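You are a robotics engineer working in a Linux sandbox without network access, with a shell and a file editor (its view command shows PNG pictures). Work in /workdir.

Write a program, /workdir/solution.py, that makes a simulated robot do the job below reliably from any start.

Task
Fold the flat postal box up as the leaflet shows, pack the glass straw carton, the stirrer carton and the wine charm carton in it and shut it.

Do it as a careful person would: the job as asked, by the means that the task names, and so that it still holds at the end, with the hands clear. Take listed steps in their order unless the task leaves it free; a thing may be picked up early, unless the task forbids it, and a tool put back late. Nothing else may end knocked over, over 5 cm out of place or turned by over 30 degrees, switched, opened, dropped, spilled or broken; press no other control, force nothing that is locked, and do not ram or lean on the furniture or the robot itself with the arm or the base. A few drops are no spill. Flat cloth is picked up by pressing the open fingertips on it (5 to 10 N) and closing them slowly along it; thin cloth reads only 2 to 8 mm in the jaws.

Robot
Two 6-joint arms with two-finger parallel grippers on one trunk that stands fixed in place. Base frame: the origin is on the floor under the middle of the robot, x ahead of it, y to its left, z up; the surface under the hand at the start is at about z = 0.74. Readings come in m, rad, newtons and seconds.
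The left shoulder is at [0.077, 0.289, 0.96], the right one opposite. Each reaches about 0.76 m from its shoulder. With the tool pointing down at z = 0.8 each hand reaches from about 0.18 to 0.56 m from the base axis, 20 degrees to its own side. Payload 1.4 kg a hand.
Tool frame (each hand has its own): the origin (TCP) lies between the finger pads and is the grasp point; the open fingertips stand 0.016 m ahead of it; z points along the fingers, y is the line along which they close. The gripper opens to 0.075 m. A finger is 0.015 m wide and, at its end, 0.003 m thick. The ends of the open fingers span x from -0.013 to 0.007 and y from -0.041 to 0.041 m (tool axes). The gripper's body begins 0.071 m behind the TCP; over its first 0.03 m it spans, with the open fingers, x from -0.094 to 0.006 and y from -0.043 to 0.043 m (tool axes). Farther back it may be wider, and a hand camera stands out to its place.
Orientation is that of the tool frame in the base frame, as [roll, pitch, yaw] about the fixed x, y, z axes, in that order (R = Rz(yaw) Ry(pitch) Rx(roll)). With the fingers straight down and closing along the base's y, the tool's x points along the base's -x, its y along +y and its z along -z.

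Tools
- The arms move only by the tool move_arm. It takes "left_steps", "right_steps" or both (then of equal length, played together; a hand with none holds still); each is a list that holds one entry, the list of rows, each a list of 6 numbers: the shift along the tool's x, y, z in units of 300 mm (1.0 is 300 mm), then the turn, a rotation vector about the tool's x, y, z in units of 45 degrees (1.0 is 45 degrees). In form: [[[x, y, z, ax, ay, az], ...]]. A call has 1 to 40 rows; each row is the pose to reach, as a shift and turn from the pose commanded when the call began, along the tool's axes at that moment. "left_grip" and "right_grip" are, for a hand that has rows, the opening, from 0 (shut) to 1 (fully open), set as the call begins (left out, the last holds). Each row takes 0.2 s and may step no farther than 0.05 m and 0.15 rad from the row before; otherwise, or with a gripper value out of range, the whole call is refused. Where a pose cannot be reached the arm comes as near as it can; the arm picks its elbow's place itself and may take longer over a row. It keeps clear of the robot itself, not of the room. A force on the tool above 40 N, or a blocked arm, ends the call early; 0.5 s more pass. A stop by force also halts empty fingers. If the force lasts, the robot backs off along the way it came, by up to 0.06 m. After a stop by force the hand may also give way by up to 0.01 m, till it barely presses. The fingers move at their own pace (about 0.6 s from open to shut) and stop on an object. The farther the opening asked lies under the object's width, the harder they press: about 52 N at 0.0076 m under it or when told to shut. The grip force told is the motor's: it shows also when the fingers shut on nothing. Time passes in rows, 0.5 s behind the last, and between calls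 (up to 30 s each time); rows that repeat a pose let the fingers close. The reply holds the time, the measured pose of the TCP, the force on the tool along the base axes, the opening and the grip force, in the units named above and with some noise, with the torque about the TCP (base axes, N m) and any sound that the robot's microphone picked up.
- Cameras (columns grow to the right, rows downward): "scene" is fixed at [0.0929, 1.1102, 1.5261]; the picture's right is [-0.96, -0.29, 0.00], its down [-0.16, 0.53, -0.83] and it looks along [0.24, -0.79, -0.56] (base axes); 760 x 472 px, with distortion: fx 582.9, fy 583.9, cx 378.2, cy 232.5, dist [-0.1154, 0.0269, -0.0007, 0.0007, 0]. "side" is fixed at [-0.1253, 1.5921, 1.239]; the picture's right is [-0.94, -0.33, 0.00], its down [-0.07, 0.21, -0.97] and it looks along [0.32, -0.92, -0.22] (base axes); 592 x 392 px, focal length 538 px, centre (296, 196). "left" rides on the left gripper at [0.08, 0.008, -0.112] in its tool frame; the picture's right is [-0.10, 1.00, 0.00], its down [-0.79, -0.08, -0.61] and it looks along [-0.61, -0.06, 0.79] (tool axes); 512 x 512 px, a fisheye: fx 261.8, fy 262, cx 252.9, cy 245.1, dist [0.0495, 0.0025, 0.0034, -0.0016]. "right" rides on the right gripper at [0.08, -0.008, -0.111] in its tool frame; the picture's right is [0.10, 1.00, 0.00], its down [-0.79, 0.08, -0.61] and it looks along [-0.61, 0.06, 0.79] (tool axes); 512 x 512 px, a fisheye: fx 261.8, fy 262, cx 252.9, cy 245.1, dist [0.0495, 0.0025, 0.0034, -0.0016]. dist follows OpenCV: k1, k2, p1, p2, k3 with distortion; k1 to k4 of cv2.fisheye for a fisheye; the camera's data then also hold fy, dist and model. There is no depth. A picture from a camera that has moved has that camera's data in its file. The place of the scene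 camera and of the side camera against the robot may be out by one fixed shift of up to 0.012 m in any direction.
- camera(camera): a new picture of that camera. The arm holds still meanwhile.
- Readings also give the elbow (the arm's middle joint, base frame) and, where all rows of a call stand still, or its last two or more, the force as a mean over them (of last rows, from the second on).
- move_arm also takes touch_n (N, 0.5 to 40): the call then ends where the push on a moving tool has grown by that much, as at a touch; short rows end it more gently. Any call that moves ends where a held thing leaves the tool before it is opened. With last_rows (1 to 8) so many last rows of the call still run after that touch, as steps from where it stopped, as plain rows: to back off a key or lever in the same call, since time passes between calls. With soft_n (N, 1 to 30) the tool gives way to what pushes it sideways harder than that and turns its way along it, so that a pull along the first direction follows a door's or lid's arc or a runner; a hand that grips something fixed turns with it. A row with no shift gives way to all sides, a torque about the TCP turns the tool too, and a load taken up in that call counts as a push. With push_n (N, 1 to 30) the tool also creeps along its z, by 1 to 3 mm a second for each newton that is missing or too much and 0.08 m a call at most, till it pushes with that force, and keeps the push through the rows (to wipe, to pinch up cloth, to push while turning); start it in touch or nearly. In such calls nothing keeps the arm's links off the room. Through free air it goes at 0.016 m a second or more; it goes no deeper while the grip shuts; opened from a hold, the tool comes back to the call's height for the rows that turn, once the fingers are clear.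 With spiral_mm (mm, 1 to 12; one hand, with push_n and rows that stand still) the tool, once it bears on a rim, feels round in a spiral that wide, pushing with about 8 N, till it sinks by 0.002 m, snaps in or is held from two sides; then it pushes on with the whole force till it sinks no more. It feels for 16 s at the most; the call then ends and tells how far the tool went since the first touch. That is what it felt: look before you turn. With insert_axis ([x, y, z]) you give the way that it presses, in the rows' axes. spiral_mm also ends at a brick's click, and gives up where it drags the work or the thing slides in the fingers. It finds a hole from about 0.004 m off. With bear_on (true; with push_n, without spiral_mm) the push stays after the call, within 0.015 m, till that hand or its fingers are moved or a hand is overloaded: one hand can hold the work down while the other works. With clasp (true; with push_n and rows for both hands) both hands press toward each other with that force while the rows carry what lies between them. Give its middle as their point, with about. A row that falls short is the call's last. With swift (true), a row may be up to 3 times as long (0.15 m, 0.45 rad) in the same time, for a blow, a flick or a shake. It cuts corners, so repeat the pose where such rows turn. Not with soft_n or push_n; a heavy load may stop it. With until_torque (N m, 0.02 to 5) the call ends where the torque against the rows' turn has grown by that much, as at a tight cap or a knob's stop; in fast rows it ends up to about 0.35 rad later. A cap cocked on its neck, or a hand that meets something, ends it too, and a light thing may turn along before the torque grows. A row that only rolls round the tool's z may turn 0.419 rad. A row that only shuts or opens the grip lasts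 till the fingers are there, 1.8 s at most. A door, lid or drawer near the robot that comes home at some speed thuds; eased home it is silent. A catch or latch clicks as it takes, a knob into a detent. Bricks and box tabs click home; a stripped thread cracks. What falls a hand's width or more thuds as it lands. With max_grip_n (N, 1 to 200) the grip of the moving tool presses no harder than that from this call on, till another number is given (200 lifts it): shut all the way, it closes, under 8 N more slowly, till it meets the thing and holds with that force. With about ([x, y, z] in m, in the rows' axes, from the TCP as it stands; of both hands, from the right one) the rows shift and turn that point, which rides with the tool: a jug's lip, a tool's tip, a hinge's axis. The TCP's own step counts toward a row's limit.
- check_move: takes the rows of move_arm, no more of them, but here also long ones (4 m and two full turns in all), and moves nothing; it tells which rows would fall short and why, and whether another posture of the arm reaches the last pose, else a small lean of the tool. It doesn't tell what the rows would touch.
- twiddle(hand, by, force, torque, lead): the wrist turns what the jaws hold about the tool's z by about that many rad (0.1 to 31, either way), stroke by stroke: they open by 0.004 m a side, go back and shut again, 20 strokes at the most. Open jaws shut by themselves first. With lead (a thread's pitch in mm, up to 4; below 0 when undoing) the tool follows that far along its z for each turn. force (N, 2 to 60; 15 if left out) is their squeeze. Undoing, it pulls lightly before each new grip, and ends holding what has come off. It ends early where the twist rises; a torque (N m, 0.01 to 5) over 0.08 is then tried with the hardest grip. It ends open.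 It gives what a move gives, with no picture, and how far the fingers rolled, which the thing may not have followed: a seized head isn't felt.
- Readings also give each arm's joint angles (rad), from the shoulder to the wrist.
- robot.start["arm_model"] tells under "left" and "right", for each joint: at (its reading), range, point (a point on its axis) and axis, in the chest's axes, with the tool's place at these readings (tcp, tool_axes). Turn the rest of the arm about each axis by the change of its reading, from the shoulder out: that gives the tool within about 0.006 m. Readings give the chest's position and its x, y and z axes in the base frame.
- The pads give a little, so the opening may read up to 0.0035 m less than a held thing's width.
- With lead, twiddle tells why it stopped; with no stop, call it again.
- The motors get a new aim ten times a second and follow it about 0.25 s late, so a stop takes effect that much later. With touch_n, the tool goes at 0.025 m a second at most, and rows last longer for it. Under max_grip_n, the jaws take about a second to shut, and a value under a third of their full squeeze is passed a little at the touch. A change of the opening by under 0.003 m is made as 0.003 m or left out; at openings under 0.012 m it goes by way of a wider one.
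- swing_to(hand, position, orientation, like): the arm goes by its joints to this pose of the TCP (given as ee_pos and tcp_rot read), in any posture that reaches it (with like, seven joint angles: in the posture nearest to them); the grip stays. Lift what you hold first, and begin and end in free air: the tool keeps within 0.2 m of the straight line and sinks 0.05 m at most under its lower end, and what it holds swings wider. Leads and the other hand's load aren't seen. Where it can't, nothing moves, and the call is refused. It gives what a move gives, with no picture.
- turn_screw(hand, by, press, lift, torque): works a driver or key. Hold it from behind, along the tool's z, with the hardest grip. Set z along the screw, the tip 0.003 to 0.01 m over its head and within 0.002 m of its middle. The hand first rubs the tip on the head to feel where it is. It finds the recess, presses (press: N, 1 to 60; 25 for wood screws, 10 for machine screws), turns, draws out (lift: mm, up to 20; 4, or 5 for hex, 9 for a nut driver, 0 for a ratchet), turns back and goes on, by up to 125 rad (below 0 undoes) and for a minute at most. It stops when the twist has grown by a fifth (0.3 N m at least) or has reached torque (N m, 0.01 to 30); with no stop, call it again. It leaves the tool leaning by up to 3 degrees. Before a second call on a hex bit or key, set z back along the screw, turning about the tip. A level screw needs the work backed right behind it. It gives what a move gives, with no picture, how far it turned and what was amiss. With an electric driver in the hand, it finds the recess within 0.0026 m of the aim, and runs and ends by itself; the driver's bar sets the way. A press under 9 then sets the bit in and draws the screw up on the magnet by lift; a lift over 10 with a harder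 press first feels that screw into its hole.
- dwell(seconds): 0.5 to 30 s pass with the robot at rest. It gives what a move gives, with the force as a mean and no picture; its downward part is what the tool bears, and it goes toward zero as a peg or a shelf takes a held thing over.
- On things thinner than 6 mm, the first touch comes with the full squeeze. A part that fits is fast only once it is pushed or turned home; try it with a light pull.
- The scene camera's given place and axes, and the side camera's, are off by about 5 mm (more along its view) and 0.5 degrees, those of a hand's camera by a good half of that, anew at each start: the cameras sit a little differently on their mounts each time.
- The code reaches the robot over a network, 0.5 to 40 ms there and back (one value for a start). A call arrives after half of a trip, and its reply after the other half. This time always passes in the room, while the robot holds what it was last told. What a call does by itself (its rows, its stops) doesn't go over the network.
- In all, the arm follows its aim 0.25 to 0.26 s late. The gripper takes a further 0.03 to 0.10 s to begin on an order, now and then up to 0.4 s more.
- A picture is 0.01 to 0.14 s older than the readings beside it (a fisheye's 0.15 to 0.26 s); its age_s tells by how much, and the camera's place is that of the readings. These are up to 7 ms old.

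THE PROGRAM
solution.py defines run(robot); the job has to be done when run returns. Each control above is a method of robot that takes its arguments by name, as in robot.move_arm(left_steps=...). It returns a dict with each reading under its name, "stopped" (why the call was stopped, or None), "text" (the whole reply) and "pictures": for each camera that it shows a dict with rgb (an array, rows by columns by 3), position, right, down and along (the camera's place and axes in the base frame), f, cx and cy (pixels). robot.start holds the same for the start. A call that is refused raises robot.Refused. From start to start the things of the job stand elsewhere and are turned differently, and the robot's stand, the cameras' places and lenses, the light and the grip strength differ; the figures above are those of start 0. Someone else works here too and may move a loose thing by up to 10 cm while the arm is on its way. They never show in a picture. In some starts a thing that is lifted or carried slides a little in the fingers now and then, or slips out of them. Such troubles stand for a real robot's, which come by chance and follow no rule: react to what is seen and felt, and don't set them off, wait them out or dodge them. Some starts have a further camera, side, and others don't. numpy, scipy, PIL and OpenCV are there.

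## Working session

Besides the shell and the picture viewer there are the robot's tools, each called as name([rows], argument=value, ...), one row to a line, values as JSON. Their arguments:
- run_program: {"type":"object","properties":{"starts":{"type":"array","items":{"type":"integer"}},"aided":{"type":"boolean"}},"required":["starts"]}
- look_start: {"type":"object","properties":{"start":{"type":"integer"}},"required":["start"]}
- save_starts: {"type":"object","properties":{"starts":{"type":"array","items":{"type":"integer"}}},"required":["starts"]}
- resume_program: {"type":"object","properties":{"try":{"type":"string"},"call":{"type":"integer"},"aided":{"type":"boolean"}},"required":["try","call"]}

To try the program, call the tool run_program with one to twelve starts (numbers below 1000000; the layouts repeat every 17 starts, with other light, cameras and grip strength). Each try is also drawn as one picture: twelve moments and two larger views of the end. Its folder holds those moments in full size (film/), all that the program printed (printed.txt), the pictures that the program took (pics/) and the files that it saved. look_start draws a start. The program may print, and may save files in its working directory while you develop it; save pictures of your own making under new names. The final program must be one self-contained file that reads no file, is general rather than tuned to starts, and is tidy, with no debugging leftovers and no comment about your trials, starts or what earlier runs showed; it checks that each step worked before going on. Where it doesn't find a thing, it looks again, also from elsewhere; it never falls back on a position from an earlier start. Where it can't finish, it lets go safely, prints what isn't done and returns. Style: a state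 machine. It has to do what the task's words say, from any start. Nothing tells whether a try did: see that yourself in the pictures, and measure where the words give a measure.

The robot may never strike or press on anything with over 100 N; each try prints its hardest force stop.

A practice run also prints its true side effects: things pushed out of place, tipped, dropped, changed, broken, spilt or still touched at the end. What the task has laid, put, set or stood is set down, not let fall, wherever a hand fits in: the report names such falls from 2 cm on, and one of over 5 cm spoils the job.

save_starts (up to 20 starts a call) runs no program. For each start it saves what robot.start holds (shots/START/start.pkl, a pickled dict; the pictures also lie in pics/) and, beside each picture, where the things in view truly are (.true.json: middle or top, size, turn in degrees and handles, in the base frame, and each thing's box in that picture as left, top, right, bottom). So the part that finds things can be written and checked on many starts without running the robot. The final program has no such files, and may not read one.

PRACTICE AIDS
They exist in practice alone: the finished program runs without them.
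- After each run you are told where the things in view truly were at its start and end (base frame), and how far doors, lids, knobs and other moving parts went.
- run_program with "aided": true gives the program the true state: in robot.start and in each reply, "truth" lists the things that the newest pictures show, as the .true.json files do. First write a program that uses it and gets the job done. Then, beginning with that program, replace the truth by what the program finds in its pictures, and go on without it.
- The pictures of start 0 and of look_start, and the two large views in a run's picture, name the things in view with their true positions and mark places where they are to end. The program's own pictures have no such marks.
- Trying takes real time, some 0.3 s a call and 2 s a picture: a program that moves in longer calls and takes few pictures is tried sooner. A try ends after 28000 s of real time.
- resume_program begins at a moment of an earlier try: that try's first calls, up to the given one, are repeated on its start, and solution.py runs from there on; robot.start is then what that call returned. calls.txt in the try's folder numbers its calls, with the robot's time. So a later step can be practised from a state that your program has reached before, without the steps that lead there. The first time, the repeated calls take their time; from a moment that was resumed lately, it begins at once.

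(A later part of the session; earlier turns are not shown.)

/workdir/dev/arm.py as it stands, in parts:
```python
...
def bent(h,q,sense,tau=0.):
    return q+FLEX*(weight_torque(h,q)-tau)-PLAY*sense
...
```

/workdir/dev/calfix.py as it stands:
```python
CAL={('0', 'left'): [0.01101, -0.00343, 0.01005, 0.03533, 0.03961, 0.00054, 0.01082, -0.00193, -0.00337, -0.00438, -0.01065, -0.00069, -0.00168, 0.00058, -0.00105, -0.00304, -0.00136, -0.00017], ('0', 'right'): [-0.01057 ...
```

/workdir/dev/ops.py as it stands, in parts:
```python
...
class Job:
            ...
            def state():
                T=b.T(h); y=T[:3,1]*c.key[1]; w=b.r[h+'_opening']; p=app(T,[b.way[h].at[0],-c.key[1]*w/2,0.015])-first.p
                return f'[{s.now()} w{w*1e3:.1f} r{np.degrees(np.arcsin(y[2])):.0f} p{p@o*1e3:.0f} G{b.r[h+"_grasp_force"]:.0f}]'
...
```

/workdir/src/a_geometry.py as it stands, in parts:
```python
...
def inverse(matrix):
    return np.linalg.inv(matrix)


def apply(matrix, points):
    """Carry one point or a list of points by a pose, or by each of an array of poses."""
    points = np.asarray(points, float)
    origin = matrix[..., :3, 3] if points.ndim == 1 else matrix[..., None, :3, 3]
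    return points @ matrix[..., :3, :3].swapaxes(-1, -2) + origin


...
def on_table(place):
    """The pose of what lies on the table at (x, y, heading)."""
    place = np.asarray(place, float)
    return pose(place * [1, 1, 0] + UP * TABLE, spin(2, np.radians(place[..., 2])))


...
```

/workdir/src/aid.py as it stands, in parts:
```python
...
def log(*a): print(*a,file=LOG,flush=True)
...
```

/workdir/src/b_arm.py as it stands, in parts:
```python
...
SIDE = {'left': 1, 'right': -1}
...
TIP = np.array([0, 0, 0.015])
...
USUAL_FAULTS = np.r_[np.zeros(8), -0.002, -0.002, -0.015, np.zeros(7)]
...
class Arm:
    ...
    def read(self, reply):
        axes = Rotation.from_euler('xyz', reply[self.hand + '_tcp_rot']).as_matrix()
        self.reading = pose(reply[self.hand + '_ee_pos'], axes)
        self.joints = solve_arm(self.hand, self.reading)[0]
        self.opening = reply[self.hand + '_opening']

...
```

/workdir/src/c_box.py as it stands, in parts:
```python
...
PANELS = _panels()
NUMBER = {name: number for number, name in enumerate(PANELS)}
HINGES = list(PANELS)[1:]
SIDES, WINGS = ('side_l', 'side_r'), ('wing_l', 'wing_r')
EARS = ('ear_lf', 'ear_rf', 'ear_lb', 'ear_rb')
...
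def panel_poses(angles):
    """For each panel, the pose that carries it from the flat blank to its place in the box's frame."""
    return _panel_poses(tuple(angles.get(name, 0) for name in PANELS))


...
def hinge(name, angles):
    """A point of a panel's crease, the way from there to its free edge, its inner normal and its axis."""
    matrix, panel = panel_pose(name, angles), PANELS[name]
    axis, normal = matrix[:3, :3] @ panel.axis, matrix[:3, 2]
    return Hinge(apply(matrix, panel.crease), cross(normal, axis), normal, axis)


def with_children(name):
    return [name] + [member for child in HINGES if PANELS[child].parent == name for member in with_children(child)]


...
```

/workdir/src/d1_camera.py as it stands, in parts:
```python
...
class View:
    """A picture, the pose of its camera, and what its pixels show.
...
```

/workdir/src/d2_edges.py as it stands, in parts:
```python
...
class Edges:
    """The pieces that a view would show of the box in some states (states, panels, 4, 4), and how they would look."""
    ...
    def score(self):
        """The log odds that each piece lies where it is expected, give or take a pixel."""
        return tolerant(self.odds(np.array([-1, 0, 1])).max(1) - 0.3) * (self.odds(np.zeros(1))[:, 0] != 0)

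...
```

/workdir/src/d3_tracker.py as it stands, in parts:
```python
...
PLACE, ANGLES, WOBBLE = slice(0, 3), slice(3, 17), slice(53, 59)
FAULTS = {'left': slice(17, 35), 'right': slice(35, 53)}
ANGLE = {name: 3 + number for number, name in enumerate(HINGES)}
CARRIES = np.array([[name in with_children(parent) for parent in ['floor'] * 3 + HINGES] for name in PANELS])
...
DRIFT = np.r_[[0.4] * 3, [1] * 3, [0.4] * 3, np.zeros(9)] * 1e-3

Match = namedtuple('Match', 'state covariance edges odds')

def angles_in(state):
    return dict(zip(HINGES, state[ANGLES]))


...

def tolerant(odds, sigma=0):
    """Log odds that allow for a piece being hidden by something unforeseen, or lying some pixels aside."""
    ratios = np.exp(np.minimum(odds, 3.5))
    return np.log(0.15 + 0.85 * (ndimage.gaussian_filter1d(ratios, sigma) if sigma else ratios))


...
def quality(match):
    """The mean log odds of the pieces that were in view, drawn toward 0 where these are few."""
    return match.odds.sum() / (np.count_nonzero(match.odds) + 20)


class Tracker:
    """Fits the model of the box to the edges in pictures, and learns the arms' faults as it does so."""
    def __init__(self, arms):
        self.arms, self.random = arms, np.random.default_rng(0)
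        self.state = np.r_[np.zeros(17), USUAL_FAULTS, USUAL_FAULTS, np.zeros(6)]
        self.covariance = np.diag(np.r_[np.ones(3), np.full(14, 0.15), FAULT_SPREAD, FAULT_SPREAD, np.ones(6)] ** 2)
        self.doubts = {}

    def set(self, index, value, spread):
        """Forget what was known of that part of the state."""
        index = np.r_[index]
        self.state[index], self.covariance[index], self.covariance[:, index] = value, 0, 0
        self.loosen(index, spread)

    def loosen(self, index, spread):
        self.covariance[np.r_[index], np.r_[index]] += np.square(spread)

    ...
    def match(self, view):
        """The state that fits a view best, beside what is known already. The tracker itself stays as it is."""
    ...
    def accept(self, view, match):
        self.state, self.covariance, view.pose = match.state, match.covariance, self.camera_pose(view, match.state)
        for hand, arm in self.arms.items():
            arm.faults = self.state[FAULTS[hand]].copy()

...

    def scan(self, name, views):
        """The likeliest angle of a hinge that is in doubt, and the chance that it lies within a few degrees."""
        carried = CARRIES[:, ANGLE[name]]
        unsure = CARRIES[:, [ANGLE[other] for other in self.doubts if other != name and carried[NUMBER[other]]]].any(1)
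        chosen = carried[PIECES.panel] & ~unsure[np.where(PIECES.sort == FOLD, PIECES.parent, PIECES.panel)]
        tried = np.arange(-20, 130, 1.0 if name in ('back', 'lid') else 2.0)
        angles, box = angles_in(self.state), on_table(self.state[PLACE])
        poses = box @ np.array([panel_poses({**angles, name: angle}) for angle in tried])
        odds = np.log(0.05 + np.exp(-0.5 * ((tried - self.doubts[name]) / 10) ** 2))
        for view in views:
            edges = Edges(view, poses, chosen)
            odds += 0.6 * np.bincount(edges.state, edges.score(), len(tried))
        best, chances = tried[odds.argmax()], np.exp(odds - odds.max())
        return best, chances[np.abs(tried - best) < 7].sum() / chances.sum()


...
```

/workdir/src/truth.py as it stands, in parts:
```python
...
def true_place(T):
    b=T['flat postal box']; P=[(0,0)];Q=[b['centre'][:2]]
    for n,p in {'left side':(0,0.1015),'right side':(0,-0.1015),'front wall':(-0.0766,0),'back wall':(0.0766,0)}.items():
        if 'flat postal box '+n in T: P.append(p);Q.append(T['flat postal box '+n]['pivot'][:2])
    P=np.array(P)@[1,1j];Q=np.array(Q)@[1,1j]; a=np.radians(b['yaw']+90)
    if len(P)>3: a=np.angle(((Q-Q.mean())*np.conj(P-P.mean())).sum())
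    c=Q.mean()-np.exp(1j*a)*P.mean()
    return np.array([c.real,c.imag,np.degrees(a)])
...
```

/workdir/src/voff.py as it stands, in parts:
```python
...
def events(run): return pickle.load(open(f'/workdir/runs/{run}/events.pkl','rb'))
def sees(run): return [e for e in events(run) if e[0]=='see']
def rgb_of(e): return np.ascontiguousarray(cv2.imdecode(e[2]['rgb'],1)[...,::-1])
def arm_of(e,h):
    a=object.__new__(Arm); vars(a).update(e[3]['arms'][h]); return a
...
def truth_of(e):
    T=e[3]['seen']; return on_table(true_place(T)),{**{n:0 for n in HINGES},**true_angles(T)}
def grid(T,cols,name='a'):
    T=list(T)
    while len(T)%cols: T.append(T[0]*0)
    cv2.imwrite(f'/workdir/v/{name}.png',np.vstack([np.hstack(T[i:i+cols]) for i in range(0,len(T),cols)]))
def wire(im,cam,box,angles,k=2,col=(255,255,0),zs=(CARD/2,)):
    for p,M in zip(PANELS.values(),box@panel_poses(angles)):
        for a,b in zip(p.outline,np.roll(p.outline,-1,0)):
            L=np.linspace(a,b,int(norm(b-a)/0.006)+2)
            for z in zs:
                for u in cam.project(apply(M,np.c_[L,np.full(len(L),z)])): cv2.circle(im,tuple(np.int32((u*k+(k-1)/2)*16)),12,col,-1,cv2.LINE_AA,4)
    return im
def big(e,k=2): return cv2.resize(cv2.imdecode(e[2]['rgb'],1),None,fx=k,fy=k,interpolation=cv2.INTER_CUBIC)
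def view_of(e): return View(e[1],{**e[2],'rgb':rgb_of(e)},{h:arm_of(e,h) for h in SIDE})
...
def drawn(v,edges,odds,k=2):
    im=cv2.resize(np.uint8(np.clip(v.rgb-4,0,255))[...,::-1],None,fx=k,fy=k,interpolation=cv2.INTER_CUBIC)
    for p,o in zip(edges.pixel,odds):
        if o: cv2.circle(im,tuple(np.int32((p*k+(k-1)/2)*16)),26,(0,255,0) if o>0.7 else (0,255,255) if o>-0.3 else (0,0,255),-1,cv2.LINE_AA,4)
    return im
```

```bash
cd /workdir/src; cat > v12.py <<'E'
exec(open('/workdir/src/voff.py').read())
S=sees(sys.argv[1]); T=[]
for i in eval(sys.argv[2]):
    e=S[i]; v=view_of(e); B,A=truth_of(e); print(i,{k:round(a) for k,a in A.items() if abs(a)>1})
    im=big(e,1); T.append(np.vstack([im,wire(im.copy(),v,B,A,1)]))
grid(T,len(T))
E
python3 v12.py 092_start13 "(22,23,26)"
```

```text
22 {'side_l': 62, 'side_r': 92, 'ear_rf': -36, 'ear_rb': -36}
23 {'side_l': 62, 'side_r': 92, 'ear_rf': -36, 'ear_rb': -36}
26 {'side_l': 91, 'side_r': 92, 'ear_lf': -38, 'ear_rf': -36, 'ear_lb': -38, 'ear_rb': -36}
```

View /workdir/v/a.png

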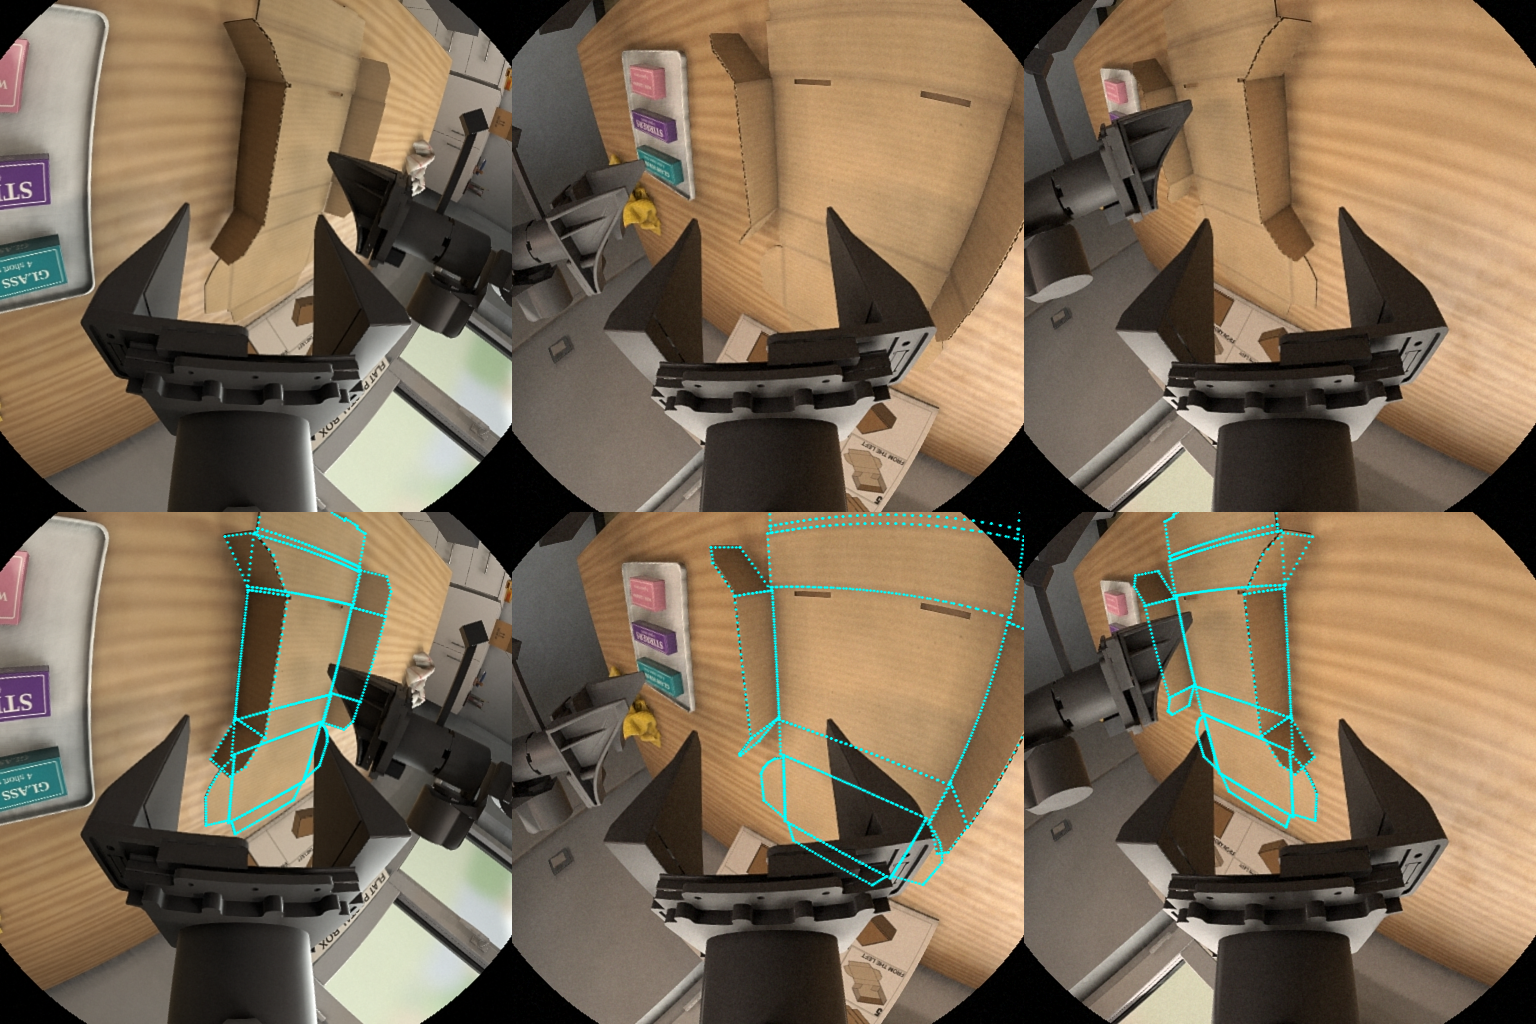

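```bash
cd /workdir/src; cat > v13.py <<'E'
exec(open('/workdir/src/voff.py').read())
for run in ('086_start0','090_start0','091_start0','092_start9','084_start0','084_start9','092_start13'):
    last=None;out=[]
    for e in events(run):
        if e[0]=='expect': last=e[1]
        elif e[0]=='see' and last:
            A=truth_of(e)[1]; out.append('/'.join('%s %.0f>%.0f'%(k,last[k],A[k]) for k in last) if 'top' in last or 'back' in last else '%.0f>%.0f'%(list(last.values())[0],A[list(last)[0]])); last=None
    print(run,len(sees(run)),' | '.join(out))
E
python3 v13.py
```

```text
086_start0 4 17>18
090_start0 12 front 90>50/top 80>10/inner 100>1/ear_lf 90>95/ear_rf 90>95 | front 90>51/top 80>7/inner 100>1/ear_lf 90>95/ear_rf 90>95 | front 90>51/top 80>4/inner 100>1/ear_lf 90>95/ear_rf 90>95
091_start0 61 front 90>90/top 80>77/inner 100>102/ear_lf 90>90/ear_rf 90>90 | top 89>86/inner 90>94 | 7>3 | 15>17 | 27>21 | 95>101 | 14>10 | 21>19 | 95>100 | back 38>33/lid 0>-1 | 81>80 | back 88>88/lid 92>93/flap 88>87
092_start9 21 9>9 | 14>14 | 18>18 | 21>20 | 63>62 | 10>10 | 17>14
084_start0 94 11>11 | 18>16 | 21>20 | 21>21 | 21>21 | 25>23 | 27>24 | 63>63 | 10>4 | 14>13 | 19>18 | 95>92 | 95>90 | 96>96 | 67>67 | 96>95 | 96>96 | 96>96 | top 5>1/inner 5>-0 | top 6>0/inner 5>0 | top 6>0/inner 5>-0 | top 6>0/inner 5>-0 | top 6>1/inner 5>0 | top 6>0/inner 6>0 | top 6>1/inner 5>0 | top 6>1/inner 5>-0 | top 6>0/inner 5>-0 | top 6>1/inner 5>0
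084_start9 15 9>8 | 12>12 | 17>17 | 21>20 | 21>20 | 24>23
092_start13 115 11>11 | 18>17 | 23>22 | 63>63 | 10>10 | 17>16 | 21>21 | 95>92 | 95>91 | 96>95 | 67>67 | 96>96 | 96>96 | 67>67 | 96>96 | 17>18 | front 90>90/top 80>78/inner 100>101/ear_lf 90>90/ear_rf 90>90 | top 89>86/inner 90>94 | 14>14 | 25>25 | 95>101 | 15>15 | 25>25 | 95>97 | back 38>75/lid 0>-2 | 81>80 | back 88>88/lid 92>94/flap 88>86
```

```bash
cd /workdir/src; python3 - <<'E'
s=open('d3_tracker.py').read()
i=s.index('    def scan(self, name, views):')
s=s[:i]+'''    def scan(self, name):
        """The likeliest angle of a hinge that is in doubt, and the chance that it lies within a few degrees."""
        carried = CARRIES[:, ANGLE[name]]
        loose = CARRIES[:, [ANGLE[other] for other in self.doubts if other != name and carried[NUMBER[other]]]].any(1)
        loose = loose[np.where(PIECES.sort == FOLD, PIECES.parent, PIECES.panel)]
        tried = np.arange(*RANGES.get(name, (-4, 135, 2)))
        angles, box = angles_in(self.state), on_table(self.state[PLACE])
        poses = box @ np.array([panel_poses({**angles, **bent(name, angle)}) for angle in tried])
        odds = np.log(0.01 + np.exp(-0.5 * ((tried - self.doubts[name]) / 5) ** 2))
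        for view in self.views:
            edges = Edges(view, poses, carried[PIECES.panel])
            own, others = (np.bincount(edges.state, 0.6 * edges.score() * (loose[edges.piece] == kind), len(tried))
                           for kind in (False, True))
            odds += np.logaddexp(own + np.logaddexp(others, 0), -3)
        best, chances = tried[odds.argmax()], np.exp(odds - odds.max())
        return best, chances[np.abs(tried - best) < 7].sum() / chances.sum()
'''
s=s.replace('''Match = namedtuple''','''RANGES = {'top': (-4, 190, 2), 'back': (-2, 96, 1), 'lid': (-12, 100, 1), **dict.fromkeys(EARS, (-60, 135, 2))}

Match = namedtuple''').replace('''def tolerant(''','''def bent(name, angle):
    """The angles of a hinge. The narrow top of the front wall cannot be seen apart from the inner wall."""
    top = min(0.7 * angle, 82)
    return {'top': top, 'inner': angle - top} if name == 'top' else {name: angle}


def tolerant(''').replace("self.doubts = {}","self.doubts, self.views = {}, []")
open('d3_tracker.py','w').write(s)
E
cat > v11.py <<'E'
# replay a recorded run through the tracker
exec(open('/workdir/src/voff.py').read())
for run in sys.argv[1].split(','):
  EV=events(run); first=[e for e in EV if e[0]=='see'][0]
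  arms={h:arm_of(first,h) for h in SIDE}
  for a in arms.values(): a.faults=USUAL_FAULTS.copy()
  tk=Tracker(arms); tk.set(PLACE,true_place(first[3]['seen'])+[0.01,-0.01,2],[0.015,0.015,4])
  for n,a in truth_of(first)[1].items():
    if abs(a)>2: tk.set(ANGLE[n],a,3)
  i=-1; Q=[];TP=[]; line=''
  for e in EV:
    if e[0]=='put': tk.set(PLACE,e[1],[0.006,0.006,2]); tk.views=[]; continue
    if e[0]=='expect':
        x=dict(e[1])
        for s in SIDES:
            if x.get(s)==95: x.update({n:-37 for n in with_children(s)[1:]})
        if 'top' in x: x['top']+=x.pop('inner'); x.pop('ear_lf',0); x.pop('ear_rf',0)
        tk.doubts.update(x); tk.views=[]; tk.loosen(PLACE,[0.004,0.004,1])
        for n in HINGES:
            if n in x:
                for k,a in bent(n,x[n]).items(): tk.set(ANGLE[k],a,10)
            elif abs(tk.state[ANGLE[n]])>3: tk.loosen(ANGLE[n],1.5)
        continue
    i+=1; t=time.time()
    for h in SIDE: vars(arms[h]).update({k:v for k,v in e[3]['arms'][h].items() if k!='faults'})
    v=View(e[1],{**e[2],'rgb':rgb_of(e)},arms); tk.loosen(FAULTS[e[1]],DRIFT); m=tk.match(v); tk.accept(v,m); tk.views.append(v)
    B,A=truth_of(e); out=''
    for n in HINGES:
        if n in tk.doubts and PANELS[n].parent not in tk.doubts:
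            b,c=tk.scan(n); tr=A[n]+(A['inner'] if n=='top' else 0); out+=f' {n}:{b:.0f}/{tr:.0f}'+(f'({c:.2f})' if c<0.97 else '')+'!!'*int(abs(b-tr)>5)
            if len(tk.views)>1:
                for k,a in bent(n,b).items(): tk.set(ANGLE[k],a,3)
                del tk.doubts[n]
    est=apply(inverse(on_table(tk.state[PLACE]))@arms[e[1]].tool,TIP); tru=apply(inverse(B)@arm_of(e,e[1]).tool,TIP); Q.append(quality(m)); TP.append(est-tru)
    bad=' '.join(f'{n}{tk.state[ANGLE[n]]-A[n]:+.0f}' for n in HINGES if n not in tk.doubts and n not in('top','inner') and abs(tk.state[ANGLE[n]]-A[n])>5.5)
    if out or bad or Q[-1]<0.4: line+=f' | {i}'+out+(' BAD '+bad)*bool(bad)+(' q%.1f n%d'%(Q[-1],np.count_nonzero(m.odds)))*int(Q[-1]<0.4)
  print(run,line,'\n   q',np.percentile(Q,[0,10,50,90]),'tip rms',np.sqrt(np.mean(np.square(TP),0))*1e3)
E
time python3 v11.py 092_start13,091_start0,090_start0,092_start9
```

```text
092_start13  | 3 side_l:8/11 | 4 side_l:8/11 | 5 side_l:20/17 | 6 side_l:20/17 | 7 side_l:26/22(0.91) | 8 side_l:24/22 | 9 side_l:62/63 | 10 side_l:64/63 | 12 side_r:8/10 | 13 side_r:8/10 | 15 side_r:16/16 | 16 side_r:16/16 | 18 side_r:24/21 | 19 side_r:22/21 | 22 side_r:92/92 | 23 side_r:92/92 ear_rf:-36/-36 ear_rb:-38/-36 | 26 side_l:90/91 | 27 side_l:90/91 ear_lf:-36/-38 ear_lb:-38/-38 | 32 ear_lf:94/95 | 33 ear_lf:94/95 | 39 ear_rf:66/67 | 40 ear_rf:64/67 | 43 ear_rf:92/96(0.93) | 44 ear_rf:92/96 | 47 ear_lb:94/96 | 48 ear_lb:96/96 | 51 ear_rb:68/67 | 52 ear_rb:66/67 | 55 ear_rb:96/96 | 56 ear_rb:96/96 | 58 front:18/18 | 59 front:18/18 | 62 front:90/90 | 63 front:88/90 top:186/179(0.78)!! | 65 top:144/179(0.76)!! | 66 top:144/179(0.94)!! | 70 wing_l:14/14 | 71 wing_l:14/14 | 73 wing_l:20/25 | 74 wing_l:24/25 | 77 wing_l:98/101 | 78 wing_l:98/101 | 80 wing_r:14/15(0.96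) | 81 wing_r:14/15 | 83 wing_r:26/25(0.95) | 84 wing_r:28/25(0.85) BAD ear_lf+6 | 85 BAD ear_lf+6 | 86 BAD ear_lf+6 | 87 wing_r:100/97 BAD ear_lf+6 | 88 wing_r:100/97 BAD ear_lf+6 | 89 BAD ear_lf+6 | 90 BAD ear_lf+6 | 91 BAD ear_lf+6 | 92 BAD ear_lf+6 | 93 BAD ear_lf+6 | 94 back:31/75!! BAD ear_lf+6 | 95 back:31/32 lid:0/-2 BAD ear_lf+6 | 96 BAD ear_lf+6 | 97 BAD ear_lf+6 | 98 flap:80/80 BAD ear_lf+6 | 99 flap:78/80 BAD ear_lf+6 | 100 BAD ear_lf+6 | 101 BAD ear_lf+6 | 102 BAD ear_lf+6 | 103 BAD ear_lf+6 | 104 BAD ear_lf+6 | 105 BAD ear_lf+6 | 106 BAD ear_lf+6 | 107 BAD ear_lf+6 | 108 BAD ear_lf+6 | 109 BAD ear_lf+6 | 110 BAD ear_lf+6 | 111 BAD ear_lf+6 | 113 back:87/88 | 114 back:90/88 lid:92/94 flap:74/86!! BAD flap-12 
   q [0.565 0.764 1.092 1.519] tip rms [1.15  1.268 1.733]
091_start0  | 2 front:90/90 | 3 front:88/90 top:182/179 | 5 top:182/179 | 6 top:138/179(0.72)!! | 8 wing_l:0/3 | 9 wing_l:2/3 | 11 wing_l:16/17 | 12 wing_l:16/17 | 14 wing_l:22/21 | 15 wing_l:22/21 | 21 wing_l:96/101(0.95) | 22 wing_l:98/101 | 24 wing_r:10/10(0.91) | 25 wing_r:10/10 | 27 wing_r:16/19 | 28 wing_r:18/19 | 31 wing_r:100/100(0.54) | 32 wing_r:100/100 | 38 back:31/33 | 39 back:33/33 lid:-1/-1 | 41 flap:84/80 | 42 flap:84/80 | 59 back:88/88 | 60 back:89/88 lid:91/93 flap:120/87!! BAD flap+33 
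   q [0.793 0.913 1.195 1.58 ] tip rms [1.489 1.714 1.375]
090_start0  | 2 front:34/50!! | 3 front:90/50(0.55)!! top:186/12(0.97)!! BAD front+40 | 4 BAD front+42 | 5 BAD front+43 | 6 front:88/51(0.94)!! q0.1 n75 | 7 front:88/51(0.82)!! top:140/8(0.96)!! BAD front+37 q0.2 n91 | 8 BAD front+43 q-0.1 n120 | 9 BAD front+44 q-0.2 n109 | 10 front:92/51!! q0.1 n108 | 11 front:90/51(0.95)!! top:-4/5!! BAD front+39 q-0.2 n103 
   q [-0.237 -0.163  0.6    1.436] tip rms [25.57   1.743  2.025]
092_start9  | 3 side_l:10/9 | 4 side_l:10/9 | 5 side_l:12/14 | 6 side_l:12/14 | 7 side_l:14/18 | 8 side_l:12/18!! BAD side_l-6 | 9 side_l:18/20 | 10 side_l:20/20 | 11 side_l:60/62 | 12 side_l:62/62 | 17 side_r:6/10(0.91) | 18 side_r:6/10(0.90) | 19 side_r:12/14 | 20 side_r:12/14 
   q [0.51  0.544 0.716 0.912] tip rms [1.412 3.219 2.426]
real	0m22.824s
user	0m39.762s
sys	0m0.487s
```

```bash
cd /workdir/src; python3 - <<'E'
exec(open('/workdir/src/voff.py').read())
T=[]
for run,ii in (('090_start0',(2,3)),('092_start13',(65,66)),('092_start9',(7,8))):
    S=sees(run)
    for i in ii:
        e=S[i]; v=view_of(e); B,A=truth_of(e); print(run,i,true_place(e[3]['seen']),true_place(S[i-1][3]['seen']))
        ed=Edges(v,(B@panel_poses(A))[None]); T.append(drawn(v,ed,ed.score(),1))
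grid(T,3)
E
```

```text
090_start0 2 [ 0.38   0.177 94.499] [ 0.389  0.146 93.242]
090_start0 3 [ 0.38   0.177 94.499] [ 0.38   0.177 94.499]
092_start13 65 [ 0.393  0.107 69.566] [ 0.393  0.107 69.566]
092_start13 66 [ 0.393  0.107 69.566] [ 0.393  0.107 69.566]
092_start9 7 [ 0.425  0.162 78.655] [ 0.423  0.163 78.858]
092_start9 8 [ 0.425  0.162 78.655] [ 0.425  0.162 78.655]
```

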